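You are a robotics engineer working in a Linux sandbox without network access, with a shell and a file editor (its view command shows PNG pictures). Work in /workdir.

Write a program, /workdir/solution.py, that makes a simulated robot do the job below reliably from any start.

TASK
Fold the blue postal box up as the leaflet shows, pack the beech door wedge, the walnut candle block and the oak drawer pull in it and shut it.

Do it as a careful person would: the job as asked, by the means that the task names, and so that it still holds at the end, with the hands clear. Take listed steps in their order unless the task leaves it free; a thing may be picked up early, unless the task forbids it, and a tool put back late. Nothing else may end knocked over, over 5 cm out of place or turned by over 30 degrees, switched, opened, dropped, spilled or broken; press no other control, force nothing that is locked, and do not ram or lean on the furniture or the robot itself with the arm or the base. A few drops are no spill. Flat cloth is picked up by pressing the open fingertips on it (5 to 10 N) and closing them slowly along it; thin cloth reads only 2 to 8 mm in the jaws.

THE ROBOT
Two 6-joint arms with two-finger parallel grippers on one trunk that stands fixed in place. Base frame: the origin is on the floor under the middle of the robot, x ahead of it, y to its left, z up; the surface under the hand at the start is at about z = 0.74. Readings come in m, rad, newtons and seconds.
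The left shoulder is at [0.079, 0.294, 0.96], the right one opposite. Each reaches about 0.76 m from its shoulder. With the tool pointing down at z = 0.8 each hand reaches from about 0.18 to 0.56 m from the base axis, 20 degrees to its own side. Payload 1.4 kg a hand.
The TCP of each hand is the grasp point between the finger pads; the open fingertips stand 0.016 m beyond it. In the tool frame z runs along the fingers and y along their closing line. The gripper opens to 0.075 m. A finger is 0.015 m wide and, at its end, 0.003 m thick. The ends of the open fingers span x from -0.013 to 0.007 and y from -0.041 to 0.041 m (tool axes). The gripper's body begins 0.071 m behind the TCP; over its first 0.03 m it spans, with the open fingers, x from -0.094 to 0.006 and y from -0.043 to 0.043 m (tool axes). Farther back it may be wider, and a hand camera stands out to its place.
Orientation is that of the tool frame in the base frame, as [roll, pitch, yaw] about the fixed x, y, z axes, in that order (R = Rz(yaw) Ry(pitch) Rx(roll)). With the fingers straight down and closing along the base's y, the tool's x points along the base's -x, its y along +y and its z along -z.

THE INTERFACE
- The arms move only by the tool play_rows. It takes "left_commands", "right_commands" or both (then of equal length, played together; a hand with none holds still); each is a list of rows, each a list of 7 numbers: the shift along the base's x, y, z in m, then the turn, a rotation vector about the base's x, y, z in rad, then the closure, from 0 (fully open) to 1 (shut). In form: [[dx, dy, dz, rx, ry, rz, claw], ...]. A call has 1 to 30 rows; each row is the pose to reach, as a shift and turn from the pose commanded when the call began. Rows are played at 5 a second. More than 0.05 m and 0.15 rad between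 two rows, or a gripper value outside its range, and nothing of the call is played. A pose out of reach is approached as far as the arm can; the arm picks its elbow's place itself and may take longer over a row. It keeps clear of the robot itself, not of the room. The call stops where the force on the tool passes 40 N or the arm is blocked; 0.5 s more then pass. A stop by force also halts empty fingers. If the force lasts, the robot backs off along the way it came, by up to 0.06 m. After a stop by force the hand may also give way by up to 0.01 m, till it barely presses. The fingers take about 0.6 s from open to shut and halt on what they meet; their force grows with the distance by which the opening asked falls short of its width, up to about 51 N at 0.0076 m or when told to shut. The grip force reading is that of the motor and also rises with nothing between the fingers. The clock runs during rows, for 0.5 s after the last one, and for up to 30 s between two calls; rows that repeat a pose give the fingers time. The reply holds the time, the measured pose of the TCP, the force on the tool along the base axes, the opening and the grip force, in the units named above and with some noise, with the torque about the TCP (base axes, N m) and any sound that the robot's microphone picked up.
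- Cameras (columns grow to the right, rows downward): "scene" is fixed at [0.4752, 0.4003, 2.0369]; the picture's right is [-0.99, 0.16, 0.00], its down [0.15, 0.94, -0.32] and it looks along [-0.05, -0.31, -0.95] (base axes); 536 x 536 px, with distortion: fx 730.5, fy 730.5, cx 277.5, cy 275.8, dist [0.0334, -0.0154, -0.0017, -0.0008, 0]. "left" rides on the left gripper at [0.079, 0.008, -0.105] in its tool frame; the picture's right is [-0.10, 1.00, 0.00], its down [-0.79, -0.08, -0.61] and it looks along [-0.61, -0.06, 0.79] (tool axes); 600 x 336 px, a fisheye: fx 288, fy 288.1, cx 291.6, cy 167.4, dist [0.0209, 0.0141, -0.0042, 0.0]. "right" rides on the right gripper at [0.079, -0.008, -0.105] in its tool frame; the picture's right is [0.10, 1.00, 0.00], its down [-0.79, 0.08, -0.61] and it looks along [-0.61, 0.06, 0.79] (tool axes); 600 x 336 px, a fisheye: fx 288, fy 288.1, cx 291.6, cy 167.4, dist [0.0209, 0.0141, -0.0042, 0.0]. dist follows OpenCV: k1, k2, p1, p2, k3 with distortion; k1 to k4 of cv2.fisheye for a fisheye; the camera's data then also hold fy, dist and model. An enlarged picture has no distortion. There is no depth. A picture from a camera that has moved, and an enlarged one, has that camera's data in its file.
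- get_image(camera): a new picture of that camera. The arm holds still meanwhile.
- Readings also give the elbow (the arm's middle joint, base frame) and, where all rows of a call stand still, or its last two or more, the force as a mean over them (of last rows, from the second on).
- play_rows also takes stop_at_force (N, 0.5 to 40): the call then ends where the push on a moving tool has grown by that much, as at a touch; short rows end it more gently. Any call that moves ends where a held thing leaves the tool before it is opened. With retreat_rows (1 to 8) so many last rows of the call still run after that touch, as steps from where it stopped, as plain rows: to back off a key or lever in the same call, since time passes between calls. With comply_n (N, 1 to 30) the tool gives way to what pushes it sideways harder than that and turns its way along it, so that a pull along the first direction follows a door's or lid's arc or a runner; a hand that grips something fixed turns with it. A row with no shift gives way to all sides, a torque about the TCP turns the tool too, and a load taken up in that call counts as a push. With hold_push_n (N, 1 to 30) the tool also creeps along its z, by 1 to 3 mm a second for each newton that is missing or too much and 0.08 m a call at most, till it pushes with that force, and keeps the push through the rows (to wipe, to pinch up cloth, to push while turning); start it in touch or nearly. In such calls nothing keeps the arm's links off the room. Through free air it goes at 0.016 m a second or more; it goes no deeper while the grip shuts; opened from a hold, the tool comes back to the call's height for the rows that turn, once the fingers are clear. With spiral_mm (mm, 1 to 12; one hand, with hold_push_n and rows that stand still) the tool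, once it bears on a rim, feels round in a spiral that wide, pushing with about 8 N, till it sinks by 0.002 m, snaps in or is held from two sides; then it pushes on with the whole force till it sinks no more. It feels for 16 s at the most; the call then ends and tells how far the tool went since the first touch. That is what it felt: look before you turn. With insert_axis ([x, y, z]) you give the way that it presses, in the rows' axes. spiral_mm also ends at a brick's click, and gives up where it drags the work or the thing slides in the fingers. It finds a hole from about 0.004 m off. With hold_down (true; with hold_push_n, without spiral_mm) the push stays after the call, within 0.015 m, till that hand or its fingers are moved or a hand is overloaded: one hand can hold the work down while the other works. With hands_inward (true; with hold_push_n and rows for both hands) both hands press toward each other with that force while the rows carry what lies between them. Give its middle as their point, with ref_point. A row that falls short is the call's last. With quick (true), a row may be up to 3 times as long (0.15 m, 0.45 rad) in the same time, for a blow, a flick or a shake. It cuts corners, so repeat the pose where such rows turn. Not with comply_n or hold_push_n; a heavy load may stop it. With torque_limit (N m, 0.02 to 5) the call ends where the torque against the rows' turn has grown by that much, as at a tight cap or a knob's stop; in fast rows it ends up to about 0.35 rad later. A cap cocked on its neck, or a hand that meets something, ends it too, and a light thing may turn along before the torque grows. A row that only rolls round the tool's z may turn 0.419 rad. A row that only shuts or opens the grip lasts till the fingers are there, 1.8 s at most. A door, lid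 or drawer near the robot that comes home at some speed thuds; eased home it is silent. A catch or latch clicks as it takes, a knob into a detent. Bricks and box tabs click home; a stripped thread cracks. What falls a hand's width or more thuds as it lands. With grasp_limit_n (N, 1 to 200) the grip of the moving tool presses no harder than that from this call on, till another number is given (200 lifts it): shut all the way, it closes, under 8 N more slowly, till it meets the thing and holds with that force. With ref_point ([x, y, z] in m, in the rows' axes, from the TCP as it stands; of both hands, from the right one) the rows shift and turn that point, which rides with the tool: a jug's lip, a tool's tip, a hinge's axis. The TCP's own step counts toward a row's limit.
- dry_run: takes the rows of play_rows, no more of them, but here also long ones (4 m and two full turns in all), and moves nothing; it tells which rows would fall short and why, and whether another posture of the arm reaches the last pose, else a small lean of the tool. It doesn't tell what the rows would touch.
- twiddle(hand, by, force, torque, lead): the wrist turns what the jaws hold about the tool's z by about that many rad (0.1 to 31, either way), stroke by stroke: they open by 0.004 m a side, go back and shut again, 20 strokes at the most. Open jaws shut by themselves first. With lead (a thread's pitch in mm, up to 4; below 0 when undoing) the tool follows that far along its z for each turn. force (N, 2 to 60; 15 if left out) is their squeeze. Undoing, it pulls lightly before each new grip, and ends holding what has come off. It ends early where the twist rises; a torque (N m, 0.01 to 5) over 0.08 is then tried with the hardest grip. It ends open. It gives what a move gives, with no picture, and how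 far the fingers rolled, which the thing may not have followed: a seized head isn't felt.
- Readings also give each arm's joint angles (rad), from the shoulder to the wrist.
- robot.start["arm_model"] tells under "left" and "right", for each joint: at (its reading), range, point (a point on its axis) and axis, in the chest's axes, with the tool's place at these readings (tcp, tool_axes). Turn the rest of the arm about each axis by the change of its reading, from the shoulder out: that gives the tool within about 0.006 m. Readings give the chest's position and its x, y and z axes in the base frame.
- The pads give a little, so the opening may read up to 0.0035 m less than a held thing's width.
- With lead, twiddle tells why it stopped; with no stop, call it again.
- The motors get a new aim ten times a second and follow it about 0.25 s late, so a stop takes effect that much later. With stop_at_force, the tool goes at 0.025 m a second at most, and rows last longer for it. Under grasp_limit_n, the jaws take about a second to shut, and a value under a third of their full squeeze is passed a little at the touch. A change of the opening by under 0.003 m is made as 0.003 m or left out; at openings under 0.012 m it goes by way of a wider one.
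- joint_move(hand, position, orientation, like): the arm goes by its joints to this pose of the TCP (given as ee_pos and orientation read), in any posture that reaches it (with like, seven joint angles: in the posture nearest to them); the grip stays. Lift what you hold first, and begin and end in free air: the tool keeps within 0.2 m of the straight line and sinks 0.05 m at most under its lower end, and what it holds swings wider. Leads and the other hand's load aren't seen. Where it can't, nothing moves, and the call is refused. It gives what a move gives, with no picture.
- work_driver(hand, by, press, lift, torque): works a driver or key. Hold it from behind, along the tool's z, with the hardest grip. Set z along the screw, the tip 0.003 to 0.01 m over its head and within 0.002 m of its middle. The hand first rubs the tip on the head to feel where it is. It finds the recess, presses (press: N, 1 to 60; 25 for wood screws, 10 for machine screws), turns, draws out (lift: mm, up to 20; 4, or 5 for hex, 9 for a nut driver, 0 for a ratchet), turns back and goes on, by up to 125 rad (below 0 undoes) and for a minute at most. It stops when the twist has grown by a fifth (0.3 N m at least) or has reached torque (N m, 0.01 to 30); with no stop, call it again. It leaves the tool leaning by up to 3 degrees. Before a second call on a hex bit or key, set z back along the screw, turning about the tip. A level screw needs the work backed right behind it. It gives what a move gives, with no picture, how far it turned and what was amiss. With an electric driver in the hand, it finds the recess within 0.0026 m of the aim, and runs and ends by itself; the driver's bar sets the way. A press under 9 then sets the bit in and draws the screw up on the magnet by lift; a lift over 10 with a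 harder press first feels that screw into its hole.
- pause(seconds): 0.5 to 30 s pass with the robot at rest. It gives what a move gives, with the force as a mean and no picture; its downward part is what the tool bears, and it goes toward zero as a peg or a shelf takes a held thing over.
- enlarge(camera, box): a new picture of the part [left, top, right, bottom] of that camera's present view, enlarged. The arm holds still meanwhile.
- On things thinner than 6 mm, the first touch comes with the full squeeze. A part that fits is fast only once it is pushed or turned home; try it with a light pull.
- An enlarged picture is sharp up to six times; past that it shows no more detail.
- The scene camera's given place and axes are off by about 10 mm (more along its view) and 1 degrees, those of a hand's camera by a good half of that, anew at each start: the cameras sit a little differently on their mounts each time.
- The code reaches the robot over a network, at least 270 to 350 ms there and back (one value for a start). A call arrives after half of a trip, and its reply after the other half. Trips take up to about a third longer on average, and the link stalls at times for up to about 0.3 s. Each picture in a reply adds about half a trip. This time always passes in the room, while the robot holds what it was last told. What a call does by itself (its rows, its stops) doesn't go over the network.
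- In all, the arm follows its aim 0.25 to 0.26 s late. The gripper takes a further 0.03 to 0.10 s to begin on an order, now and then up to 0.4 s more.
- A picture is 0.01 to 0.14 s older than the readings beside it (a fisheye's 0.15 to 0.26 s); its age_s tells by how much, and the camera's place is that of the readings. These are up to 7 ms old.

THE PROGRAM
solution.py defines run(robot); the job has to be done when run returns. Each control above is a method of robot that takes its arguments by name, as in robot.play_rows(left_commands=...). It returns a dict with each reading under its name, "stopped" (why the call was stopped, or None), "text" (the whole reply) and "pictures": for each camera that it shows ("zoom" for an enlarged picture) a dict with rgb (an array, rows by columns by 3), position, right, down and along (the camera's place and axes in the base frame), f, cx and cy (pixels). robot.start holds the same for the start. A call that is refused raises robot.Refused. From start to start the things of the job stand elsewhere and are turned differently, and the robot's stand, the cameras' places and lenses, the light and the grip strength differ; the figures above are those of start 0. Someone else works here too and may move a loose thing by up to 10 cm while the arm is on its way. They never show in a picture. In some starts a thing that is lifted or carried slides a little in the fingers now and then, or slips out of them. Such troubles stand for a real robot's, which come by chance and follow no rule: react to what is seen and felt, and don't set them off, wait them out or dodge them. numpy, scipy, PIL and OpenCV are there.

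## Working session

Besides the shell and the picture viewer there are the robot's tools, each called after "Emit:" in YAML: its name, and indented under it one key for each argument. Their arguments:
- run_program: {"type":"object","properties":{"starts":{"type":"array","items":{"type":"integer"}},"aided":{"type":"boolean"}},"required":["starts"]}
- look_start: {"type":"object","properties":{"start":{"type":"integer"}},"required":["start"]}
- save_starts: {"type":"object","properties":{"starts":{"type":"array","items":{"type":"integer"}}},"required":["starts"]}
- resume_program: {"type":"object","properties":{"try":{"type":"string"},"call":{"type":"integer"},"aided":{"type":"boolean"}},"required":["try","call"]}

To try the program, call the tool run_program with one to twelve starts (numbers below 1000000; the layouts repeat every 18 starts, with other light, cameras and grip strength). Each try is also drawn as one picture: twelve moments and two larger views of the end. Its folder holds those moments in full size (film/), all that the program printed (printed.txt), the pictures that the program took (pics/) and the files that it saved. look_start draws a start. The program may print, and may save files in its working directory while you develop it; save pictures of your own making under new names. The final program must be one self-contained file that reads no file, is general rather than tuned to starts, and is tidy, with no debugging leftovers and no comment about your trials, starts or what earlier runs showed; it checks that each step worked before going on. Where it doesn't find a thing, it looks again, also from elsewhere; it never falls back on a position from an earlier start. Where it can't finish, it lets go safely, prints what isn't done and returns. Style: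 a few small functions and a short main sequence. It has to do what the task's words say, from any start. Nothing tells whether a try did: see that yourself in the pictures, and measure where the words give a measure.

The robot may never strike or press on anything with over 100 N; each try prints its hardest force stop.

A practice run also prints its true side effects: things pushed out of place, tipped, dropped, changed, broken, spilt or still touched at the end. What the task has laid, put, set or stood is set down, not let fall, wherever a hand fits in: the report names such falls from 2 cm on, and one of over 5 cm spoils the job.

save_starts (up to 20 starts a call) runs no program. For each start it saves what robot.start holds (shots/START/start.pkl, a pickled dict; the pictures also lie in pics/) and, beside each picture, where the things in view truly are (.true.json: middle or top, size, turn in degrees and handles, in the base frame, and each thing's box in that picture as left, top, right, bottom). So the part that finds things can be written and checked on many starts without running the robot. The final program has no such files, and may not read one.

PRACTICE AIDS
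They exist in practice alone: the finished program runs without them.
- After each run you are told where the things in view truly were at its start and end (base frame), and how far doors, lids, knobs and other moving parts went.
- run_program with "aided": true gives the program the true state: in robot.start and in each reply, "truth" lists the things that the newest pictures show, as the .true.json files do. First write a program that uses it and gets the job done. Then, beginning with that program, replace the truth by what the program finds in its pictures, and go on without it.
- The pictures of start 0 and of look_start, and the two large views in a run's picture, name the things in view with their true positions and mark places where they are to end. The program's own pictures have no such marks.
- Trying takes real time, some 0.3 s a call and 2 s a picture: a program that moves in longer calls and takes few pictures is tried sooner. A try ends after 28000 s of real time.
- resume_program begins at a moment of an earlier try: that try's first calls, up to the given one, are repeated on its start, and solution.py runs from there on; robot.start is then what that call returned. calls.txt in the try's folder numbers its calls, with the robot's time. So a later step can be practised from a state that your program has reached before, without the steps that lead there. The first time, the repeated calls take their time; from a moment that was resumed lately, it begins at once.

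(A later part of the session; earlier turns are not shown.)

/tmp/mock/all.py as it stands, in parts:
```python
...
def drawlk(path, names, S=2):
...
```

```bash
cd /workdir; cat src/f_move.py; cat src/e_see.py | sed -n 1,400p
```

```text
# ---------------------------------------------------------------- moving

def between(A, B, fractions):
    s = np.asarray(fractions)[:, None]
    return pose(turn(s * turn_of(B[:3, :3] @ A[:3, :3].T)) @ A[:3, :3], A[:3, 3] + s * (B[:3, 3] - A[:3, 3]))


def timed(poses, forces, speed):
    """Poses a row apart along a way through the given ones, and their places among those.

    A repeated pose lasts a row, and a force is built up gently."""
    lengths = [max(np.linalg.norm(B[:3, 3] - A[:3, 3]) / speed, np.linalg.norm(turn_of(B[:3, :3] @ A[:3, :3].T))
                   / min(0.55, 8 * speed), 0.2 * np.allclose(A, B), 1e-6) for A, B in zip(poses, poses[1:])]
    marks = np.r_[0, np.cumsum(np.maximum(lengths, np.diff(np.sqrt(np.linalg.norm(forces, axis=1) + 1)) / 2.5))]
    steps = np.r_[np.ones(int(np.ceil(marks[-1] * 5 - 0.4))), 0.4]
    times = np.cumsum(steps) / steps.sum() * marks[-1]
    places = np.interp(times, marks, np.arange(len(poses)))
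    legs = np.minimum(places.astype(int), len(lengths) - 1)
    return np.array([between(poses[k], poses[k + 1], [s - k])[0] for k, s in zip(legs, places)]), places


def resampled(values, places):
    return np.array([np.interp(places, np.arange(len(values)), column) for column in np.transpose(values)]).T


class Hands:
    """Both arms, moved in true coordinates."""

    def __init__(self, robot):
        self.robot = robot
        self.arms = self.left, self.right = Arm(robot.start, "left"), Arm(robot.start, "right")
        self.clicks, self.astray = 0, set()

    def take(self, reply):
        for arm in self.arms:
            arm.take(reply)
            if reply.get("stopped"):
                arm.rest()
        if reply.get("stopped") or "out of reach" in reply["text"]:
            self.astray = set(self.arms)
        self.clicks += str(reply.get("heard", "")).count("click")
        return reply

    def play(self, paths, claws=None, pushes=None, **options):
        """Plays joint paths, a row for each entry, for one arm or both."""
        count = max(len(path) for path in paths.values())
        plans = {}
        for arm, path in paths.items():
            index = np.minimum(np.arange(count), len(path) - 1)
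            path = np.asarray(path)[index]
            push = np.broadcast_to((pushes or {}).get(arm, 0.0), (index[-1] + 1, 6))[index]
            aims = np.clip(arm.aims(path) + arm.strain(path, push), *(arm.range + [.004, -.004]).T)
            arm.goal, arm.push = path[-1], push[-1]
            plans[arm] = np.c_[aims, np.broadcast_to((claws or {}).get(arm, arm.claw), index[-1] + 1)[index].clip(0, 1)]
        return self.send(plans, **options)

    def send(self, plans, **options):
        plans = spaced(plans)
        for first in range(0, len(next(iter(plans.values()))), 30):
            part = {arm: plan[first:first + 30] for arm, plan in plans.items()}
            rows = {arm.side + "_commands": arm.rows(plan[:, :6], plan[:, 6]) for arm, plan in part.items()}
            reply = self.robot.play_rows(**rows, **options)
            for arm, plan in part.items():
                arm.aim, arm.claw = plan[-1, :6], plan[-1, 6]
            if self.take(reply)["stopped"]:
                break
        return reply

    def line(self, arm, poses, speed=0.12, width=None, push=np.zeros(3), rest=1, hold=0, **options):
        """Takes the fingertips along straight lines through poses, with an opening and a push at each.

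        With hold, the other hand presses down that hard, and against the push."""
        claw = arm.claw if width is None else 1 - np.asarray(width) / JAW
        extras = np.c_[np.broadcast_to(claw, len(poses)), np.broadcast_to(wrench(push), (len(poses), 6))]
        extras = np.vstack([np.r_[arm.claw, arm.push], extras])
        steps, places = timed([arm.tip(arm.goal), *poses], extras[:, 1:4], speed)
        (path, margin), extras = arm.solve(steps), resampled(extras, places)
        if margin[-1] < -0.02:
            raise Failed("a hand can't reach")
        index = np.minimum(np.arange(len(path) + rest), len(path) - 1)
        paths, pushes = {arm: path[index]}, {arm: extras[index, 1:]}
        if hold:
            other = self.other(arm)
            paths[other], pushes[other] = other.goal + 0 * paths[arm], wrench(pushes[arm][:, :3] * [-0.6, -0.6, 0] - hold * Z)
        return self.play(paths, {arm: extras[index, 0]}, pushes, **options)

    def together(self, ends):
        """Takes both hands at once along short lines, each to a pose with an opening and a push."""
        shares = np.array([0.2, 0.4, 0.6, 0.8, 1, 1])
        return self.play({arm: arm.solve(between(arm.tip(arm.goal), T, shares))[0] for arm, (T, _, _) in ends.items()},
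                         {arm: 1 - width / JAW for arm, (_, width, _) in ends.items()},
                         {arm: arm.push + np.outer(shares, push - arm.push) for arm, (_, _, push) in ends.items()})

    def grip(self, arm, width, **options):
        """Opens or shuts the fingers of a hand that stands still."""
        return self.send({arm: np.tile(np.r_[arm.aim, 1 - np.clip(width / JAW, 0, 1)], (2, 1))}, **options)

    def withdraw(self, arm, by):
        """Takes a hand back from what it touches."""
        T = arm.tip()
        self.line(arm, [T, raised(T, 0.005), backed(raised(T, 0.005), by)], 0.1)

    def swing(self, ways, widths=None):
        """Takes arms through free air by their joints, together, through the given joint angles."""
        ways = {arm: np.vstack([arm.goal, way]) for arm, way in ways.items()}
        fine = np.linspace(0, len(next(iter(ways.values()))) - 1, 121)
        seconds = 1e-6
        for arm, way in ways.items():
            T = arm.read(resampled(way, fine))
            seconds = np.maximum(seconds, np.maximum(
                np.linalg.norm(np.diff(T[:, :3, 3], axis=0), axis=1) / 0.2,
                np.linalg.norm(turn_of(T[1:, :3, :3] @ np.swapaxes(T[:-1, :3, :3], 1, 2)), axis=1) / 0.65))
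        steps = np.r_[0.6, np.ones(int(seconds.sum() * 5)), 0.5, 0.2, 0]
        places = np.interp(np.cumsum(steps) / steps.sum() * seconds.sum(), np.r_[0, np.cumsum(seconds)], fine)
        reply = self.play({arm: resampled(way, places) for arm, way in ways.items()},
                          {arm: 1 - width / JAW for arm, width in (widths or {}).items()})
        if reply["stopped"] and "left the tool" not in reply["stopped"]:
            raise Failed("an arm was stopped on its way")
        for arm in ways:
            self.restate(arm)

    def restate(self, arm):
        """After a stop, tells a hand in free air its aim outright, as the rows only count on from the last one."""
        if arm in self.astray:
            T = arm.read(arm.aim) @ pose(p=-TIP * Z)
            self.take(self.robot.joint_move(hand=arm.side, position=T[:3, 3].tolist(), like=np.insert(arm.aim, 2, 0).tolist(),
                                            orientation=Rotation.from_matrix(T[:3, :3]).as_euler("xyz").tolist()))
            self.astray.discard(arm)

    def other(self, arm):
        return self.left if arm is self.right else self.right

    def settle(self, arm, T, within=0.001, tries=3):
        """Corrects the hand's place in free air till it is within so much of the pose."""
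        for _ in range(tries):
            if np.linalg.norm(arm.tip()[:3, 3] - T[:3, 3]) < within:
                break
            self.send({arm: np.tile(np.r_[arm.nudged(arm.solve(T)[0]), arm.claw], (2, 1))})

    def wait(self, seconds):
        self.take(self.robot.pause(seconds=seconds))

    def picture(self, camera):
        return self.take(self.robot.get_image(camera=camera))["pictures"][camera]

    def enlarged(self, box):
        return self.take(self.robot.enlarge(camera="scene", box=[int(edge) for edge in box]))["pictures"]["zoom"]


def spaced(plans):
    """Puts rows in between wherever a step would be too long for the robot."""
    plans = {arm: np.vstack([np.r_[arm.aim, arm.claw], plan]) for arm, plan in plans.items()}
    need = 0
    for arm, plan in plans.items():
        T = arm.read(plan[:, :6]) @ pose(p=-TIP * Z)
        need = np.maximum.reduce([need + 0 * plan[1:, 0], np.linalg.norm(np.diff(T[:, :3, 3], axis=0), axis=1) / 0.047,
                                  np.linalg.norm(turn_of(T[1:, :3, :3] @ np.swapaxes(T[:-1, :3, :3], 1, 2)), axis=1) / 0.144])
    at = np.concatenate([k + np.arange(1, n + 1) / n for k, n in enumerate(need.astype(int) + 1)])
    return {arm: resampled(plan, at) for arm, plan in plans.items()}


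# ---------------------------------------------------------------- finding things on the table

TABLE_MIDDLE, TABLE_SPAN = np.array([0.52, 0, 0]), np.array([0.42, 0.66, np.pi])


def grid(span, step):
    return np.stack(np.meshgrid(*[d * np.arange(-round(s / d), round(s / d) + 1) for s, d in zip(span, step)]), -1).reshape(-1, 3)


def search(score, places, step, rounds=4, keep=6):
    """The place (x, y, yaw) with the best score, sought on ever finer grids round the best of some places."""
    for k in range(1, rounds + 2):
        scores = np.concatenate([score(flat_pose(*part.T)) for part in np.array_split(places, len(places) // 4000 + 1)])
        best = places[np.argsort(-scores)[:keep]]
        places = np.unique((best[:, None] + grid(np.ones(3), np.ones(3)) * step / 2 ** k).reshape(-1, 3).round(5), axis=0)
    return flat_pose(*best[0]), scores.max()


def place_of(T):
    return np.r_[T[:2, 3], azimuth(T[:3, 0])]


def find_box(views, box, middle=TABLE_MIDDLE, span=TABLE_SPAN):
    """Where a box folded like this one covers the most blue and the least wood."""
    flat = np.stack(np.meshgrid(np.arange(-0.13, 0.14, 0.026), np.arange(-0.18, 0.33, 0.025), 0), -1).reshape(-1, 3)
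    points = np.vstack([apply(inv(box.T) @ T, flat[(flat[:, :2] @ sides[:, :2].T < sides[:, 2]).all(1)])
                        for T, sides in zip(box.frames(), BOUNDS)])

    def score(T):
        return sum(np.nansum(view.read(view.card, apply(T, points)), -1) for view in views) / len(points)
    step = np.array([0.03, 0.03, rad(12)])
    T, share = search(score, middle + grid(span, step), step)
    return Box(T, box.angles) if share > 0.2 else None


LEAFLET_FACE = pose(about(0, -rad(30)))
DRAWINGS = np.array([[x, 0, z] for z in (0.14, 0.225) for x in (-0.152, -0.051, 0.051, 0.152)] + [[-0.101, 0, 0.05], [0.101, 0, 0.05]])


def find_leaflet(view):
    """The block that the leaflet's stand fills, if it is found by the bluish drawings on its face."""
    drawings = apply(LEAFLET_FACE, DRAWINGS)
    paper = apply(LEAFLET_FACE, DRAWINGS[:, None] + [[-0.04, 0, 0.038], [0.04, 0, 0.038], [-0.048, 0, -0.035], [0.048, 0, -0.035]])
    hue = blurred(view.hue, 0.008 / view.grain(flat_pose(*TABLE_MIDDLE)[:3, 3]))

    def score(T):
        around = view.read(hue, apply(T, paper.reshape(-1, 3))).reshape(len(T), -1, 4)
        stands_out = view.read(hue, apply(T, drawings)) - np.sort(around, -1)[..., 2]
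        return np.nansum(stands_out.clip(-0.05, [0.12] * 8 + [0.4] * 2), -1)
    step = np.array([0.025, 0.025, rad(8)])
    places = TABLE_MIDDLE + grid(TABLE_SPAN + [0.06, 0.1, 0], step) + 0.15 * X
    facing = ((view.T[:3, 3] - flat_pose(*places.T)[:, :3, 3]) * (flat_pose(*places.T) @ LEAFLET_FACE)[:, :3, 1]).sum(1) < 0
    T, match = search(score, places[facing], step, keep=20)
    log("leaflet", place_of(T), match)
    return [(T @ LEAFLET_FACE, np.array([-0.215, 0, 0]), np.array([0.215, 0.17, 0.305]))] if match > 0.5 else []


SIZES = {"beech": (0.1, 0.032, 0.028), "walnut": (0.054, 0.054, 0.028), "oak": (0.1, 0.022, 0.028)}
CUBE = np.array([[x, y, z] for x in (-0.5, 0.5) for y in (-0.5, 0.5) for z in (0, 1)])
CUBE_EDGES = np.array([(a, a + d) for a in range(8) for d in (1, 2, 4) if not a & d])


def item_corners(name):
    corners = CUBE * SIZES[name]
    if name == "beech":
        corners[[5, 7], 2] = 0.005
    if name == "oak":
        corners[::2, 2] = 0.013
    return corners


def item_match(view, name, T):
    """How well an item's outline at poses T parts its colour from the ground: 1 at the best."""
    corners = apply(T, item_corners(name))
    a, b = corners[:, CUBE_EDGES[:, 0]], corners[:, CUBE_EDGES[:, 1]]
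    across = np.cross(a - view.T[:3, 3], b - view.T[:3, 3])
    sides = across @ np.swapaxes(corners - view.T[:3, 3], 1, 2)
    outward = (sides.max(-1) < 1e-9) * 1.0 - (sides.min(-1) > -1e-9)
    length = np.linalg.norm(across, axis=-1) * np.abs(outward)
    order = np.argsort(-length)[:, :7, None]
    a, b, across = (np.take_along_axis(v, order, 1)[:, :, None] for v in (a, b, unit(across) * outward[..., None]))
    points = a + (b - a) * np.linspace(0.12, 0.88, 5)[:, None]
    across = across * np.maximum(1.3 * view.grain(points), 0.0015)[..., None]
    image = view.brown if name == "walnut" else view.yellow
    inner, outer = view.read(image, points - across), view.read(image, points + across).clip(0)
    step = np.tanh(4 * (inner - outer) / (np.abs(inner) + outer + 0.03))
    length = np.take_along_axis(length, order[..., 0], 1)
    return (np.nan_to_num(step).mean(-1) * length).sum(-1) / (np.where(np.isnan(step), 0.3, 1).mean(-1) * length).sum(-1)


def past_walls(view, box, point):
    """The view, with the colours of wood left out where it shows the grey robot, or panels of the box that stand before a point."""
    grey = cv2.morphologyEx(np.uint8(np.abs(view.hue) < 0.07), cv2.MORPH_OPEN, np.ones((5, 5)))
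    hidden = cv2.dilate(grey, np.ones((3, 3)))
    for k, T in enumerate(box.frames()):
        if np.prod(apply(inv(T), [point + 0.014 * Z, view.T[:3, 3]])[:, 2]) < 0:
            cv2.fillConvexPoly(hidden, np.int32(hull(project(view.picture, view.T, apply(T, EDGES[OWNERS == k, :3])))), 1)
    view.yellow[hidden > 0] = view.brown[hidden > 0] = np.nan
    return view


def fit_item(views, name, middle, span, taken=(), trust=0):
    """The pose within a span of some place, and off the blocks taken, at which an item matches the views best, and its match in each.

    A pose far from that place must match better by trust."""
    def score(T):
        moved = np.linalg.norm(apply(T, item_corners(name)) - apply(flat_pose(*middle), item_corners(name)), axis=-1).mean(-1)
        return sum(item_match(view, name, T) for view in views) - trust * np.tanh(moved / 0.012) ** 2
    step = np.array([0.006, 0.006, rad(12)])
    places = middle + grid(np.minimum(span, [1, 1, np.pi / {"beech": 1, "oak": 2, "walnut": 4}[name]]), step)
    T, _ = search(score, places[gaps((flat_pose(*places.T)[:, :3, 3], 0), taken) > 0.008], step, 3, 20)
    return T, [item_match(view, name, T[None])[0] for view in views]


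def like_wood(name, lighter, redder, yellower):
    """How like an item's wood a colour is that differs so much from the bench round it, in logarithms."""
    if name == "walnut":
        return ramp(lighter, -0.25, -0.5) * ramp(redder, 0, 0.08)
    if name == "oak":
        return ramp(lighter, -0.9, -0.5) * ramp(yellower, 0.2, 0.35)
    return ramp(lighter, 0.08, 0.25) * ramp(yellower - 0.4 * redder, 0, 0.06) * ramp(yellower + 0.5 * redder, 0.42, 0.3)


def from_above(view, height):
    """Points of a level plane over the table, their lightness, redness and yellowness, and which have the bench's colour."""
    x, y = np.meshgrid(*[np.arange(m - s, m + s, 0.004) for m, s in zip(TABLE_MIDDLE[:2], TABLE_SPAN + 0.06)])
    top = np.stack([x, y, TABLE + height + 0 * x], -1)
    r, g, b = (np.log(np.nan_to_num(view.read(colour, top)) + 2) for colour in view.colours)
    bench = (np.abs(r - g - 0.18) < 0.12) & (np.abs(g - b - 0.21) < 0.13) & (np.abs(r - 2 * g + b + 0.02) < 0.1)
    return top, np.stack([g, r - g, g - b], -1), np.float32(bench & (g > np.median(np.r_[g[bench], 5]) - 0.45))


def hull(points):
    return cv2.convexHull(np.float32(points[:, :2]))[:, 0].astype(float)


def inside(polygon, points):
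    """How far points lie inside a convex polygon."""
    inward = unit(np.roll(polygon, -1, 0) - polygon)[:, ::-1] * [-1, 1]
    return (points[..., :2] @ inward.T - (polygon * inward).sum(1)).min(-1)


def find_table(view, known):
    """The outline of the table round some points that are known to be on it."""
    top, _, bench = from_above(view, 0)
    within = inside(hull(known), top)
    broad = (blurred(bench, 2.5) > 0.85) & (within > -0.13)
    labels = cv2.connectedComponents(np.uint8(broad | (within > 0)))[1]
    return cv2.approxPolyDP(np.float32(hull(top[labels == labels.flat[within.argmax()]])), 0.004, True)[:, 0].astype(float)


def spot_item(view, name, taken):
    """The pose of an item on the bench, off the blocks taken, or None."""
    top, tones, bench = from_above(view, 0.02)
    share = blurred(bench, 12)
    ground = blurred(tones * bench[..., None], 12) / (share[..., None] + 1e-6)
    alike = like_wood(name, *cv2.split(tones - ground)) * (tones[..., 1] + tones[..., 2] > 0.2)
    likely = (blurred(alike, 3) - 1.6 * blurred(alike, 14)) * ramp(share, 0.15, 0.45) * (gaps((top, 0), taken) > 0.012)
    found = []
    for _ in range(3):
        spot, strength = top[np.unravel_index(likely.argmax(), likely.shape)], likely.max()
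        likely[np.linalg.norm(top - spot, axis=-1) < 0.07] = 0
        T, (match,) = fit_item([view], name, spot * [1, 1, 0], [0.024, 0.024, np.pi])
        found.append((strength * match, T))
    log("item", name, np.round([f[0] for f in found], 2))
    score, T = max(found, key=lambda f: f[0])
    return T if score > 0.1 else None


# ---------------------------------------------------------------- following the box

def outline(view, box, names):
    """Points of these panels' edges where a view should show blue card end: their places, the way out, their panels."""
    frames = box.frames()
    eye = apply(inv(frames), view.T[None, :3, 3])[:, 0]
    face = CARD * (eye[:, 2] > CARD / 2)
    picked = np.isin(OWNERS, [NAMES.index(name) for name in names])
    edges, owners = EDGES[picked], OWNERS[picked]
    T = frames[owners]
    points = apply(T, np.c_[edges[:, :2], face[owners]][:, None])[:, 0]
    outward = (T[:, :3, :3] @ edges[:, 3:6, None])[..., 0]
    across = view.across(points, np.cross(T[:, :3, 2], outward), outward)
    grain, sight = view.grain(points), view.T[:3, 3] - points

    def card_behind(aside):
        """How far behind each point the line of sight a little beside it first meets card."""
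        rays = apply(inv(frames), points + aside * grain[:, None] * across) - eye[:, None]
        share = (face - eye[:, 2])[:, None] / (rays[..., 2] + 1e-12)
        met = (((eye[:, None] + share[..., None] * rays)[..., :2] @ np.swapaxes(BOUNDS[..., :2], 1, 2)) < BOUNDS[:, None, :, 2]).all(-1)
        return (np.where(met & (share > 0), share, np.inf).min(0) - 1) * np.linalg.norm(sight, axis=1)
    inner, outer = card_behind(-2.5), card_behind(2.5)
    strip = edges[:, 6] * CARD * (outward * unit(sight)).sum(1) / grain
    clear = (inner > -0.008) & np.isfinite(inner) & (np.isinf(outer) | (outer > 0.008) & (strip > 2))
    clear &= np.isfinite(view.read(view.hue, points))
    return points[clear], across[clear] * grain[clear, None], owners[clear]


def blue_ends(view, points, across, reach):
    """How many pixels beyond each point the blue ends; nan where it doesn't within reach."""
    steps = np.arange(-reach - 3, reach + 3.01, 0.5)
    pixels = project(view.picture, view.T, points[:, None] + across[:, None] * steps[:, None])
    blue, hue = sample(view.blue, pixels), sample(view.hue, pixels)
    before, fall, after = (blue[:, k:k - 12] - blue[:, k + 4:k - 8] for k in (3, 4, 5))
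    ends = (hue[:, 1:-11] > 0.14) & (np.minimum(hue[:, 9:-3], hue[:, 11:-1]) < -0.02) & (fall > 6) & (fall >= before) & (fall > after)
    offsets = np.where(ends, steps[6:-6] + 0.25 * (before - after) / np.minimum(before - 2 * fall + after, -1e-6), np.inf)
    nearest = offsets[np.arange(len(points)), np.abs(offsets).argmin(1)]
    return np.where(np.isfinite(nearest), nearest, np.nan)


def fit_box(views, box, spread, reaches, names=NAMES):
    """Moves the box (x, y, yaw), its creases and the cameras, each by about its spread, till edges and pictures agree.

    Gives the box, the views, the covariance of all these figures, and each edge point's panel and misfit."""
    spread = np.r_[spread, np.repeat([view.doubt for view in views], 3)]
    x, seen, now = np.zeros(len(spread)), [copy(view) for view in views], box
    for reach in reaches:
        creases = np.array([now.T @ now.crease(name) for name in NAMES[1:]])
        rows, offsets, panels = [], [], []
        for k, view in enumerate(seen):
            points, across, owners = outline(view, now, names)
            pull, cameras = across / (across ** 2).sum(1, keepdims=True), np.zeros((len(points), len(views), 6))
            cameras[:, k] = -np.c_[pull, np.cross(points - view.T[:3, 3], pull)]
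            folds = -(np.cross(points[:, None] - creases[:, :3, 3], pull[:, None]) * creases[:, :3, 1]).sum(-1) * MOVES[owners]
            rows.append(np.c_[pull[:, :2], np.cross(points - now.T[:3, 3], pull)[:, 2], folds, cameras.reshape(-1, 6 * len(views))])
            offsets.append(blue_ends(view, points, across, reach))
            panels.append(owners)
        rows, offsets = np.vstack(rows), np.concatenate(offsets)
        misfit = offsets
        for _ in range(5):
            weights = np.nan_to_num(1 / (1 + (4 * misfit / reach) ** 2)) / max(1, reach / 3) ** 2
            doubt = inv((rows.T * weights) @ rows + np.diag(spread ** -2.0))
            change = doubt @ ((rows.T * weights) @ np.nan_to_num(offsets) - x / spread ** 2)
            misfit = offsets - rows @ change
        x += change
        now = Box(flat_pose(*place_of(box.T) + x[:3]), {name: box.angles[name] + by for name, by in zip(NAMES[1:], x[3:])})
        for view, first, by in zip(seen, views, x[2 + len(NAMES):].reshape(-1, 6)):
            view.T = pose(turn(by[3:]) @ first.T[:3, :3], first.T[:3, 3] + by[:3])
    return now, seen, doubt, np.concatenate(panels), misfit


def sight_blank(view, blank):
    """The true pose of a camera that sees the flat blank, and the root of its certainty; None if nothing fits."""
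    rough = find_box([view], blank, place_of(blank.T), [0.06, 0.06, rad(12)])
    if rough is None:
        return None
    _, (seen,), doubt, _, misfit = fit_box([view], rough, np.full(2 + len(NAMES), 1e-6), (24, 16, 10, 6, 4, 3, 2))
    log("sight", len(misfit), (np.abs(misfit) < 1).sum(), np.nanmedian(np.abs(misfit)))
    if (np.abs(misfit) < 1).sum() < 50 or np.nanmedian(np.abs(misfit)) > 0.4:
        return None
    axes = np.kron(np.eye(2), seen.T[:3, :3])
    doubt = axes.T @ doubt[-6:, -6:] @ axes * 0.5 + np.diag(np.repeat([0.0005, 0.002], 3) ** 2)
    return blank.T @ inv(rough.T) @ seen.T, np.linalg.cholesky(inv(doubt)).T


def edge_match(views, box, names):
    """How many points of these panels' edges the views bear out, less some for those they speak against.

    Points that lie together in a picture share their vote."""
    total, picked = 0, np.isin(OWNERS, [NAMES.index(name) for name in names])
    edges = apply(box.frames()[OWNERS[picked]], EDGES[picked, None, :3])
    for view in views:
        total -= 0.5 * np.nansum(view.read(view.bare, edges))
        points, across, _ = outline(view, box, names)
        inner, outer = (view.read(view.card, points + side * across) for side in (-4, 3))
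        off, pixels = blue_ends(view, points, across, 3), project(view.picture, view.T, points)
        crowd = np.exp(-((pixels[:, None] - pixels) ** 2).sum(-1) / 30).sum(1)
        total += (np.where(np.isnan(off), -0.4 * ((inner < -0.5) | (outer > 0.5)), 1 - (off / 4) ** 2) / crowd).sum()
    return total


def track(views, box, guesses, locked):
    """The box as the views show it, and the share of its edges that fit; guesses tell at what other angles it may be."""
    unsure = {name for guess in guesses for name in guess}
    moving = {name for crease in unsure for name in family(crease)}
    loose = {name for name in NAMES if abs(box.angles[name]) > 0.08 and name not in locked} | unsure
    spread = np.r_[0.015, 0.015, 0.08, [rad(4 if name in loose else 0.7) for name in NAMES[1:]]]
    now, seen = fit_box(views, box.folded(locked), np.r_[spread[:3], spread[3:] / 3], (24, 14, 8, 5), set(NAMES) - moving)[:2]
    now = now.folded(max(guesses, default={}, key=lambda guess: edge_match(seen, now.folded(guess), moving)
                         - 2 * sum(abs(guess[name] - box.angles[name]) for name in guess)))
    now, _, _, _, misfit = fit_box(views, now, spread, (8, 5, 3, 2))
    return now.folded({name: max(angle, 0) for name, angle in now.angles.items()}), (np.abs(misfit) < 1.5).sum() / (len(misfit) + 30)


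# ---------------------------------------------------------------- measuring the arms

FINGER_ENDS = np.array([[0.0055, -0.039, -0.002], [0.0055, 0.039, -0.002]])


def fingertip_pixels(arm, pictures):
    """The open fingers' grey ends, which stay put while blue card and wood move behind them."""
    colour = np.percentile([np.abs(p["rgb"][..., 2] - p["rgb"][..., 0].astype(float)) for p in pictures], 70, axis=0)
    ends = []
    for x, y in project(pictures[0], arm.mount, FINGER_ENDS).astype(int):
        patch = cv2.resize(colour[y - 30:y + 40, x - 35:x + 35], None, fx=4, fy=4, interpolation=cv2.INTER_CUBIC)
        _, labels, stats, _ = cv2.connectedComponentsWithStats(np.uint8(patch < np.percentile(patch, 60) / 2))
        rows, columns = np.nonzero(labels == 1 + stats[1:, 4].argmax())
        top = rows < rows.min() + 6
        ends.append([x - 35 + (columns[top].mean() + 0.5) / 4 - 0.5, y - 30 + rows.min() / 4 - 0.5])
    return np.array(ends)


def fit_arms(tours, blank):
    """The blank's pose and the arms' errors with which all their views of it agree, and the mean misfit."""
    def misfit(x):
        seen_from = inv(flat_pose(*x[:3]))
        out = [x[3:], (x[:3] - blank) / [0.04, 0.04, 0.05]]
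        for (arm, (sights, picture, pixels)), error in zip(tours.items(), x[3:].reshape(-1, 6, 6) * ARM_SPREAD):
            q, way, seen, root = (np.array(column) for column in zip(*sights))
            mount = arm.mount @ small_pose(error[2])
            off = inv(seen) @ seen_from @ arm.tip(q, way, error) @ mount
            out.append((root @ np.c_[off[:, :3, 3], turn_of(off[:, :3, :3])][..., None]).ravel())
            out.append((project(picture, mount, FINGER_ENDS) - pixels).ravel() / 0.4)
        return np.concatenate(out)
    x, scale = np.r_[blank, np.zeros(36 * len(tours))], np.r_[0.01, 0.01, 0.02, np.ones(36 * len(tours))]
    for loss in ("soft_l1", "cauchy"):
        fit = least_squares(misfit, x, loss=loss, f_scale=2.5, max_nfev=20, x_scale=scale)
        x = fit.x
    log("fit", fit.cost, len(fit.fun), fit.x[:3], np.abs(fit.fun).max(), np.flatnonzero(np.abs(fit.fun) > 4))
    return flat_pose(*fit.x[:3]), fit.x[3:].reshape(-1, 6, 6) * ARM_SPREAD, fit.cost / len(fit.fun)
```

```bash
cd /workdir; for s in 39 42 46 48 49 50 52 53 55 56 47 58; do echo "== $s"; sed -n '/STEP 10/,$p' runs/084_start$s/log.txt | grep -i "look share\|PRINT" | head -7 | cut -c1-110; done; grep -n "HOVER\s*=\|HOLD\s*=\|HOLD, \|HOVER, " src/a_base.py src/g_shape.py src/h_plan.py | head; sed -n 1,60p src/d_box.py
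```

```text
== 39
[498 1101s] look share 0.74 0.1s moved 2 err 2.1 -0.4 -0.0  | 
[521 1146s] look share 0.52 0.1s moved 3 err -0.4 2.4 0.0 lid:-3 | 
[525 1154s] look share 0.63 1.4s moved 2 err 0.1 2.0 0.0 lid:-3 | 
== 42
[617 1378s] look share 0.52 0.1s moved 3 err 0.3 0.9 -0.2  | 
[624 1391s] look share 0.61 0.1s moved 1 err -1.2 1.2 0.1 back:-3 | back=39 box=(407, 34, 174.0, 0)
[628 1396s] look share 0.76 0.2s moved 2 err -2.8 0.2 0.1  | 
[651 1443s] look share 0.60 0.1s moved 6 err 1.4 0.9 -0.1 lid:-3 backE+:+3 | 
[655 1452s] look share 0.68 1.2s moved 4 err 0.1 1.5 -0.1 lid:-3 backE+:+3 | 
== 46
[449 1033s] look share 0.62 0.1s moved 4 err 2.1 3.8 0.2 flap:-6 | 
[472 1078s] look share 0.53 0.1s moved 9 err -2.4 3.6 0.2 backE-:-3 | 
[476 1087s] look share 0.63 1.5s moved 1 err -2.4 3.2 0.2 backE-:-3 | 
== 48
[563 1241s] LOOK share 0.55 0.1s moved 2 err -1.2 -1.0 -0.3 back:-8 lid:+3 wing+:+5 | 
[570 1253s] look share 0.55 0.1s moved 3 err -0.7 -0.0 -0.2 back:-8 lid:+3 wing+:+5 | box=(461, -155, 178.0, 0
[573 1260s] LOOK share 0.49 0.1s moved 6 err 1.0 -5.1 0.3 back:-7 lid:+3 flap:+6 wing+:+4 | 
[620 1355s] look share 0.47 0.1s moved 17 err -0.2 2.7 0.1  | 
[624 1364s] look share 0.55 1.2s moved 1 err 0.2 2.1 0.1  | 
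== 49
[734 1616s] look share 0.53 0.1s moved 2 err 0.3 -0.2 0.0  | 
[741 1629s] look share 0.59 0.1s moved 8 err -0.3 0.3 0.0  | side-=90 box=(399, 27, -178.0, 0)
[744 1634s] look share 0.84 0.1s moved 1 err 0.2 -0.2 -0.0  | 
[767 1680s] look share 0.60 0.1s moved 5 err 1.5 -0.3 0.1 lid:-3 wing+:-3 wing-:-6 | 
[771 1688s] look share 0.71 1.4s moved 8 err 2.2 -0.3 -0.1 lid:-4 wing+:-3 wing-:-6 | 
== 50
[583 1330s] look share 0.71 0.1s moved 1 err -0.3 -0.1 0.1  | 
[606 1376s] look share 0.48 0.1s moved 10 err -0.4 1.0 -0.2 backE-:-6 | 
[610 1385s] look share 0.47 1.6s moved 1 err 0.1 1.2 -0.2 backE-:-6 | 
== 52
[564 1240s] LOOK share 0.64 0.1s moved 8 err 0.7 -2.7 0.5 wing+:+11 backE+:+3 | 
[587 1284s] look share 0.67 0.1s moved 3 err 0.1 1.7 0.2 wing+:-4 wing-:-3 backE-:+3 | 
[591 1293s] look share 0.80 1.1s moved 4 err 1.2 1.4 0.0 lid:-3 wing+:-4 backE-:+4 | 
== 53
[549 1239s] look share 0.68 0.1s moved 3 err -2.3 -2.6 0.1  | 
[572 1285s] look share 0.55 0.1s moved 5 err -0.4 2.1 0.1  | backE+=90
[576 1294s] look share 0.58 1.4s moved 6 err 0.8 1.5 0.1  | 
== 55
[475 1091s] LOOK share 0.60 0.1s moved 5 err 5.4 1.5 0.0  | 
[482 1104s] look share 0.57 0.1s moved 6 err 1.1 1.6 0.0  | back=38 side-=90 box=(391, 5, -180.0, 0)
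[485 1109s] look share 0.62 0.1s moved 3 err -1.6 -0.7 -0.0  | 
[508 1154s] look share 0.64 0.1s moved 2 err -1.6 3.0 0.2 backE+:+4 backE-:+5 | 
[512 1163s] look share 0.71 1.3s moved 1 err -1.0 2.8 0.1 backE+:+3 backE-:+5 | 
== 56
[570 1307s] look share 0.67 0.1s moved 4 err 2.8 0.6 -0.2 backE-:+3 | 
[594 1353s] look share 0.33 0.1s moved 7 err -1.9 3.3 0.2 lid:-3 backE+:+5 wing-:-3 | 
[598 1362s] look share 0.49 1.4s moved 0 err -2.0 2.3 0.3 backE+:+5 wing-:-3 | 
== 47
[870 1928s] look share 0.73 0.1s moved 4 err 0.1 2.9 0.2 flap:+3 | 
[894 1973s] PRINT the box isn't to be seen
[903 1991s] PRINT the box isn't to be seen
[906 1994s] PRINT the box isn't to be seen
[909 1996s] PRINT the box isn't to be seen
[912 1999s] PRINT the box isn't to be seen
[915 2002s] PRINT the box isn't to be seen
== 58
[543 1206s] look share 0.75 0.1s moved 3 err -0.7 -3.9 0.0  | 
[567 1250s] PRINT the box isn't to be seen
[574 1262s] PRINT the box isn't to be seen
[577 1265s] LOOK share 0.18 0.1s moved 16 err 0.9 99.0 -0.3  | back=53? lid=20? flap=57? box=(421, 146, 178.0,
[581 1271s] LOOK share 0.25 0.1s moved 99 err -7.6 1.4 -0.8 back:+48 lid:+74 wing-:-3 | back=45 lid=18
[581 1271s] PRINT the box has been moved
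[587 1283s] look share 0.71 0.0s moved 9 err 0.1 -0.6 -0.2  | 
src/h_plan.py:11:HOLD, HOVER = 15.0, 0.06                                        # the holding hand's push, and its height before


# ---------------------------------------------------------------- the box

def mirrored(half):
    return half + [(-u, v) for u, v in half[::-1]]


def box_panels():
    """Name: (parent, a point of the crease, outward direction, outline), flat, from the floor's middle.

    u runs across the blank and v toward the lid; the figures are in mm."""
    panels = {
        "floor": (None, (0, 0), (0, 1), mirrored([(86.5, -81.5), (86.5, 81.5)])),
        "front": ("floor", (0, -81.5), (0, -1), mirrored([(88, -132.3), (88, -81.5)])),
        "rim": ("front", (0, -132.3), (0, -1), mirrored([(84, -139.2), (84, -132.3)])),
        "inner": ("rim", (0, -139.2), (0, -1), mirrored([(80.9, -188.3), (83.7, -139.2)])),
        "back": ("floor", (0, 81.5), (0, 1), mirrored([(86.4, 81.5), (86.4, 132.5)])),
        "lid": ("back", (0, 132.5), (0, 1), mirrored([(82.5, 132.5), (82.5, 285.3)])),
        "flap": ("lid", (0, 285.3), (0, 1), mirrored([(77, 285.3), (65.5, 327.5)]))}
    ear = [(89.8, 78.5), (135.6, 78.5), (135.6, 118), (125.9, 137.3), (89.8, 137.3)]
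    wing = [(82, 138.4), (89.5, 139.7), (98.5, 145.6), (106.5, 154), (116, 168.6), (124.6, 185.6),
            (124.6, 261.7), (82, 278)]
    for s, tag in ((1, "+"), (-1, "-")):
        wall = [(86.5, -78.5), (137.4, -78.5), (137.4, 78.5), (86.5, 78.5)]
        panels["side" + tag] = ("floor", (86.5 * s, 0), (s, 0), [(u * s, v) for u, v in wall][::s])
        panels["wing" + tag] = ("lid", (82 * s, 0), (s, 0), [(u * s, v) for u, v in wing][::s])
        for e, end in ((1, "back ear"), (-1, "front ear")):
            panels[end + tag] = ("side" + tag, (0, 78.5 * e), (0, e), [(u * s, v * e) for u, v in ear][::s * e])
    return {name: (parent, np.r_[np.array(at) / 1e3, CARD / 2], np.r_[out, 0.0], np.array(outline) / 1e3)
            for name, (parent, at, out, outline) in panels.items()}


PANELS = box_panels()


class Box:
    """Where the box stands and how far each crease is folded."""

    def __init__(self, T, angles=None):
        self.T, self.angles = T, dict.fromkeys(PANELS, 0.0) | (angles or {})

    def frame(self, name):
        """Takes points of the flat blank's panel to where they are now."""
        parent, at, out, _ = PANELS[name]
        if parent is None:
            return self.T
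        R = turn(np.cross(out, Z) * self.angles[name])
        return self.frame(parent) @ pose(R, at - R @ at)

    def frames(self):
        return np.array([self.frame(name) for name in PANELS])

    def folded(self, angles):
        return Box(self.T, self.angles | angles)

    def crease(self, name):
        """The frame of a panel's crease in that of the box: x leads on into the unfolded panel, z to the inside."""
        parent, at, out, _ = PANELS[name]
        return inv(self.T) @ self.frame(parent) @ pose(np.c_[out, np.cross(Z, out), Z], at)
```

```bash
cd /workdir; cat my/lk.py; cat src/h_plan.py | sed -n 1,176p; my/r.sh 084_start48 10 130 70 150
```

```text
def lk(path):
    views, box, guesses, T, seen, got, share = _U(open('/workdir/runs/'+path,'rb')).load()
    return [View(*v) for v in views], box, guesses, T, seen, got, share
def drawlk(path, names, S=2):
    views, box, guesses, T, seen, got, share = lk(path); ims=[]
    for v in views:
        im=cv2.resize(v.picture['rgb'],None,fx=S,fy=S,interpolation=cv2.INTER_CUBIC)
        for b,c in ((T,(0,255,0)),(got,(255,0,0))):
            if b is None: continue
            for n in names:
                k=NAMES.index(n); dots(im,project(v.picture,v.T,apply(b.frames()[k],EDGES[OWNERS==k,:3])),c,S,1)
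        ims.append(im)
    h=max(i.shape[0] for i in ims)
    return np.hstack([np.pad(i,((0,h-i.shape[0]),(0,0),(0,0))) for i in ims])
def drawit(path,fit=None,S=1.5,h=100):
    views,name,middle,span,taken,T,r=_U(open('/workdir/runs/'+path,'rb')).load(); ims=[]
    P=r[0] if fit is None else fit([View(*v) for v in views],name,middle,span)
    for v in views:
        v=View(*v); im=v.picture['rgb'].copy()
        if v.picture.get('model')=='fisheye':
            x,y=project(v.picture,v.T,T[:3,3]+0.014*Z).astype(int).clip(0,[600,336]); off=np.array([x-h,y-h]); k=S
            im=np.pad(im,((h,h),(h,h),(0,0)))[y:y+2*h,x:x+2*h]
        else: off=0; k=2*h*S/536
        im=cv2.resize(im,(int(2*h*S),)*2,interpolation=cv2.INTER_AREA)
        for Q,c in ((T,(0,255,0)),(P,(255,0,0))): dots(im,project(v.picture,v.T,apply(Q,item_corners(name)))-off,c,k,2)
        ims.append(im)
    return np.hstack(ims)


# ---------------------------------------------------------------- planning

Stroke = namedtuple("Stroke", "poses widths pushes speed")      # of the fingertips, in the box's frame
# The other hand may press at one of a work's holds, if it also reaches the later poses that go with that one.
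Work = namedtuple("Work", "strokes holds press cost how later", defaults=(None,))
Task = namedtuple("Task", "works moving states enough", defaults=((), 0.006))   # states: angles that moving panels pass
Plan = namedtuple("Plan", "room arm work hold")                 # hold: the other hand's pose in the box's frame
AMPLE = 0.02                                                    # more room than this is no better
HOLD, HOVER = 15.0, 0.06                                        # the holding hand's push, and its height before
HOLD_TURNS = np.array([(yaw, toward, lean) for yaw in rad(np.arange(0, 360, 24)) for lean in rad([12, 30, 45])
                       for toward in rad(np.arange(0, 360, 30 if lean > 0.3 else 90))])


def stroke(frame, R, points, widths, pushes=(0, 0, 0), speed=0.08, side=np.zeros(3)):
    """The pad of the finger on that side (with none, the middle) goes through points of a frame."""
    points = np.atleast_2d(points)
    widths = np.broadcast_to(widths, len(points))
    aside = R[..., 1] * np.sign(R[..., 1] @ side)[..., None] * widths[:, None] / 2
    return Stroke(frame @ pose(R, points - aside), widths, wrench(pushes, frame[:3, :3]) + np.zeros((len(points), 6)), speed)


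def chain(*strokes):
    return Stroke(*(np.concatenate([s[k] for s in strokes]) for k in range(3)), strokes[0].speed)


def arc(radius, angles, along=0.0):
    """Points round a crease, in its frame."""
    angles = np.atleast_1d(angles)
    return np.c_[radius * np.cos(angles), along + 0 * angles, radius * np.sin(angles)]


def corner_drop(R):
    """How far the fingertips' lowest corner lies under their middle."""
    return 0.006 * np.abs(R[..., 2, 0])


def elbow_room(arm, T, width, push, things, panels):
    """The balls of an arm at some poses and at its aims for them, and the room that it has, in m or tens of rad."""
    q, margin = arm.solve(T)
    aim = q + arm.strain(q, push)
    balls, aimed = arm_balls(arm, q, width), arm_balls(arm, aim, width)
    margin = np.minimum.reduce([margin, arm.margin(aim), 2.25 - q[..., 2]])
    card = np.minimum(gaps(balls, panels), over_table(balls))[..., TIPS:].min(-1)
    give = np.linalg.norm(aimed[0][..., 0, :] - balls[0][..., 0, :], axis=-1)
    room = np.minimum.reduce([(margin - 0.03) / 10, card + 0.004, gaps(balls, things).min(-1) - 0.008,
                              gaps(aimed, [CHEST]).min(-1) - 0.008, (0.135 - give) / 2])
    return q, np.stack([balls[0], aimed[0]]), balls[1], room


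def presses(points):
    """All the poses in which shut fingers may press on some points."""
    R = leaning(*HOLD_TURNS.T)
    return pose(R, np.array(points)[:, None] + corner_drop(R)[:, None] * Z).reshape(-1, 4, 4)


def best_hold(arm, box, work, things, table, panels, swept):
    """The best of a work's holds, clear of the balls that the other arm sweeps."""
    down, press = box.T @ work.holds, work.press
    cost = 0.006 * (1 + down[:, 2, 2]) + np.linspace(0, 0.002, len(down))
    able = (arm.solve(down)[1] > 0.1) & (inside(table, down[:, :3, 3]) > 0.005)
    if work.later is not None:
        able &= (arm.solve(box.T @ work.later)[1] > 0.04).all(-1)
    best = -1, None
    if not able.any():
        return best
    down, cost = down[able], cost[able]
    _, middles, radii, room = elbow_room(arm, np.stack([down, backed(down, HOVER)]), 0, [[box.T[:3, :3] @ press], [0 * Z]], things, panels)
    room = np.minimum(room.min(0), AMPLE) - cost
    for batch in np.array_split(np.argsort(-room), len(room) // 40 + 1):
        if room[batch[0]] <= best[0] + 0.001:
            break
        apart = np.minimum(ball_gap((middles[:, 0, batch], radii), swept).min(0),
                           ball_gap((middles[0, 1, batch], radii), [part[:len(radii)] for part in swept]))
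        score = np.minimum(room[batch], apart - 0.02 - cost[batch])
        if score.max() > best[0]:
            best = score.max(), inv(box.T) @ down[batch[score.argmax()]]
    return best


def joined(works):
    """The poses, openings and pushes of each work, as arrays."""
    return [np.array([np.concatenate([s[k] for s in work.strokes]) for work in works]) for k in range(3)]


def backing(table, T, pushes):
    """The room that the table's edge leaves to fingertips that press down hard."""
    return np.where(pushes[..., 2] < -10, (inside(table, T[..., :3, 3]) - 0.015) / 2, 1)


def hopes(arms, places, table, works):
    """For each place of the box, the most room that the joints, the table and the robot's chest leave to any of the works."""
    poses, widths, pushes = joined(works)
    best = np.full(len(places), -1.0)
    for arm in arms:
        T = places[:, None, None] @ poses
        q, margin = arm.solve(T)
        room = np.minimum((np.minimum(margin, 2.25 - q[..., 2]) - 0.03) / 10, backing(table, T, pushes))
        room = np.minimum(room, gaps((apply(T, HAND[EXTREMES, :3]), HAND[EXTREMES, 3]), [CHEST]).min(-1) - 0.008)
        best = np.maximum(best, (np.minimum(room.min(-1), AMPLE) - [work.cost for work in works]).max(-1))
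    return best


def choose(arms, box, things, table, task):
    """The arm and the way of working that leave the most room, with a hold for the other hand if one is asked for."""
    works, standing = task.works, box.blocks(set(PANELS) - set(task.moving))
    if not works:
        return Plan(-1, None, None, None)
    passing = standing + [block for angles in task.states for block in box.folded(angles).blocks(task.moving)]
    poses, widths, pushes = joined(works)
    options = []
    for arm in arms:
        q, middles, radii, room = elbow_room(arm, box.T @ poses, widths, wrench(pushes, box.T[:3, :3]), things, standing)
        room = np.minimum(room, backing(table, box.T @ poses, pushes)).min(1)
        room = np.minimum(room, AMPLE) - [work.cost for work in works] - (np.abs(np.diff(q, axis=1)).max((1, 2)) > 2)
        options += [(room[k], arm, work, middles[:, k], radii) for k, work in enumerate(works)]
    best = Plan(-1, None, None, None)
    for room, arm, work, middles, radii in sorted(options, key=lambda option: -option[0])[:12]:
        if room <= max(best.room + 0.002, -0.015):
            break
        hold = None
        if work.holds is not None:
            other = arms[1 - arms.index(arm)]
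            held, hold = best_hold(other, box, work, things, table, passing, outstanding(middles, radii))
            room = min(room, held - work.cost)
        if room > best.room:
            best = Plan(room, arm, work, hold)
    return best


def outstanding(middles, radii, count=7):
    """The balls of a few of an arm's postures, the first one first, that stand for all of them."""
    middles = middles.reshape(-1, len(radii), 3)
    picked = [0]
    for _ in range(count - 1):
        picked.append(np.abs(middles[:, None] - middles[picked]).max((2, 3)).min(1).argmax())
    return middles[picked].reshape(-1, 3), np.tile(radii, count)


def standby(arm):
    """Joint angles with the hand out of the way, on its own side."""
    return arm.solve(pose(upright(np.pi + arm.aside), arm.foot * [1, 1, 0] + 0.26 * heading(arm.aside) + 0.98 * Z))[0]


def route(arms, goals, widths, things, panels, rng):
    """Joint angles for both arms to pass through on the way to their goals, clear of all things and of each other."""
    ends = np.array([[arm.goal for arm in arms], [goals.get(arm, arm.goal) for arm in arms]])
    free = np.array([arm in goals for arm in arms])[:, None]
    away = np.array([standby(arm) for arm in arms])
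    best = np.inf, None
    for spread in (0, 0.1, 0.2, 0.3, 0.4, 0.4, 0.6, 0.6):
        count = 60 if spread else 1
        share = np.sort(rng.uniform(-0.3, 1.3, (count, 2, 2, 1)), 1).clip(0, 1) if spread else np.reshape([.3, .6], (1, 2, 1, 1))
        vias = ends[0] + share * (ends[1] - ends[0])
        vias += free * spread * (rng.uniform(0, 2, (count, 1, 2, 1)) ** 2 / 2 * (away - vias)
                                 + rng.normal(size=(count, 1, 2, 6)) * 0.6 - np.array([0, 1, 1, -2, 0, 0]) / 3)
        ways = np.concatenate([np.broadcast_to(ends[:1], (count, 1, 2, 6)), vias, np.broadcast_to(ends[1:], (count, 1, 2, 6))], 1)
        q = np.concatenate([np.linspace(ways[:, k], ways[:, k + 1], 9, axis=1) for k in range(3)], 1)
        balls = [arm_balls(arm, q[:, :, k], max(arm.width, widths.get(arm, 0))) for k, arm in enumerate(arms)]
        tips = [arm_balls(arm, q[:, :, k], min(arm.width, widths.get(arm, JAW))) for k, arm in enumerate(arms)]
        rooms = [ball_gap(*balls) - 0.02]
        for k, arm in enumerate(arms):
            rooms += [gaps(balls[k], things).min(-1) - 0.01, np.minimum(gaps(balls[k], panels), over_table(balls[k])).min(-1),
                      gaps((tips[k][0][..., :TIPS, :], tips[k][1][:TIPS]), things + panels).min(-1), arm.margin(q[:, :, k]) / 5]
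        rooms = np.array(rooms)
        lack = (np.minimum(np.minimum(rooms[..., :1], rooms[..., -1:]) - 0.003, 0.015) - rooms).max((0, 2)).clip(0)
        cost = 1000 * lack + (np.abs(np.diff(ways, axis=1)) * [2, 2, 1, 1, 1, 1]).max((2, 3)).sum(1)
        if cost.min() < best[0]:
            best = cost.min(), ways[cost.argmin()], lack[cost.argmin()]
        if best[2] < 0.001:
            break
    log("route", spread, best[0], best[2])
    if best[2] > 0.012:
        raise Failed("no free way for the arms")
    return {arm: best[1][1:, k] for k, arm in enumerate(arms) if arm in goals}
[614] at [26 -71 55] off [7 -4 -10] F [14 -11 -2] w0 back=89 lid=65 flap=116 box=(466, -129, 179)
[614] at [-3 44 55] off [-3 -8 15] F [1 3 13] w74 
[615] at [25 -74 49] off [-6 -8 -17] F [-15 3 -6] w0 back=87 lid=72 flap=112
[615] at [-2 44 51] off [-2 -8 13] F [2 4 15] w74 
[616] at [29 -75 49] off [4 -8 -16] F [13 -12 -3] w0 back=86 lid=77 flap=111 bE+=89 bE-=89
[616] at [-1 45 46] off [-1 -7 9] F [0 3 16] w74 
[617] at [24 -131 102] off [-1 0 0] F [-8 6 -1] w0 rim=83.1 back=89 lid=94 flap=86 bE+=90 bE-=90 box=(461, -131, 179)
[618] at [6 48 29] off [6 -5 -9] F [-3 -3 11] w74 back=88 lid=95 flap=85 box=(460, -131, 179)
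[620] look 0.47 0.1s moved 17 err -0.2 2.7 0.1 | 
[622] at [0 93 114] off [0 0 0] F [0 -1 -4] w73 box=(460, -132, 179)
[624] look 0.55 1.2s moved 1 err 0.2 2.1 0.1 | 
[624] CHECKPOINT 10 call 624 real 1919 front=90 rim=83.1 inner=96.0 back=88 lid=95 flap=85 side+=90? wing+=92 bE+=90 fE+=90 side-=89? wing-=95? bE-=90
[630] DONE front=90? rim=83.1? inner=96.0? back=88 lid=95 flap=85? side+=90 wing+=92 bE+=90 fE+=90? side-=89? wing-=95? bE-=90 fE-=90? box=(460, -132,
```

```bash
cd /workdir; ls runs/084_start47/film; ls runs/084_start47/look_08[6-9]* ; python3 my/off.py <<'E'
a=drawlk('084_start47/look_0894.pkl',['front','side+','side-'],1)
b=drawlk('084_start58/look_0543.pkl',['front','side+','side-','lid'],1)
w=max(a.shape[1],b.shape[1])
im=np.vstack([np.pad(i,((0,0),(0,w-i.shape[1]),(0,0))) for i in (a,b)])
cv2.imwrite('/workdir/my/x.png',im[...,::-1])
E
sed -n 872,882p runs/084_start47/calls.txt; grep -n "def aims" -A22 src/b_arm.py; grep -n "def strain" -A10 src/b_arm.py
```

```text
00_0s.png
01_79s.png
02_184s.png
03_304s.png
04_560s.png
05_849s.png
06_1115s.png
07_1537s.png
08_1890s.png
09_1992s.png
10_2000s.png
11_2006s.png
runs/084_start47/look_0861.pkl
runs/084_start47/look_0870.pkl
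runs/084_start47/look_0894.pkl
872 1935.2 s play_rows
873 1938.0 s play_rows
874 1940.0 s play_rows
875 1942.2 s play_rows
876 1943.7 s play_rows
877 1945.1 s play_rows
878 1946.3 s play_rows
879 1948.3 s play_rows
880 1951.0 s play_rows
881 1953.0 s play_rows
882 1955.0 s play_rows
117:    def aims(self, path):
118-        """Motor aims that make the joints follow a path in spite of their friction."""
119-        at, aims = self.goal, []
120-        for q in path:
121-            moved = np.abs(q - at) > 0.0015
122-            self.way = np.where(moved, np.sign(q - at), self.way)
123-            at = np.where(moved, q, at)
124-            aims.append(q + self.lag(q, self.way) - (self.error[3] + PLAY) * self.way)
125-        return np.array(aims)
126-
127-    def nudged(self, q):
128-        """Aims for a small correction of an arm that stands free."""
129-        short = q - (self.error[3] + PLAY) * self.way - self.q
130-        way = np.where(np.abs(short) > 0.0025, np.sign(short), 0)
131-        back = self.q + 0.5 * short + 0.9 * self.lag(q, way)
132-        aim = np.where(way == 0, self.aim, np.where(way == self.way, self.aim + 0.9 * short, back))
133-        self.way = np.where(way == 0, self.way, way)
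134-        return aim
135-
136-    def rows(self, aims, claws):
137-        tcp = self.read(np.vstack([self.aim, aims])) @ pose(p=-TIP * Z)
138-        turns = turn_of(tcp[1:, :3, :3] @ tcp[0, :3, :3].T)
139-        return np.c_[tcp[1:, :3, 3] - tcp[0, :3, 3], turns, claws].tolist()
99:    def strain(self, q, push):
100-        """How far the aims must lie beyond the joints for the fingertips to give a force and a torque."""
101-        T, nudged = self.read(q)[..., None, :, :], self.read(q[..., None, :] + 1e-5 * np.eye(6))
102-        spin = (nudged[..., :3, :3] @ np.swapaxes(T[..., :3, :3], -1, -2))[..., [2, 0, 1], [1, 2, 0]]
103-        levers = np.concatenate([nudged[..., :3, 3] - T[..., :3, 3], spin], -1) / 1e-5
104-        return (levers * wrench(push)[..., None, :]).sum(-1) / STIFFNESS
105-
106-    def lag(self, q, way):
107-        """How far the joints stay behind their aims: their friction grows with the weight they bear."""
108-        points, R = self.skeleton(q)
109-        out = heading(self.sign * q[0])
```

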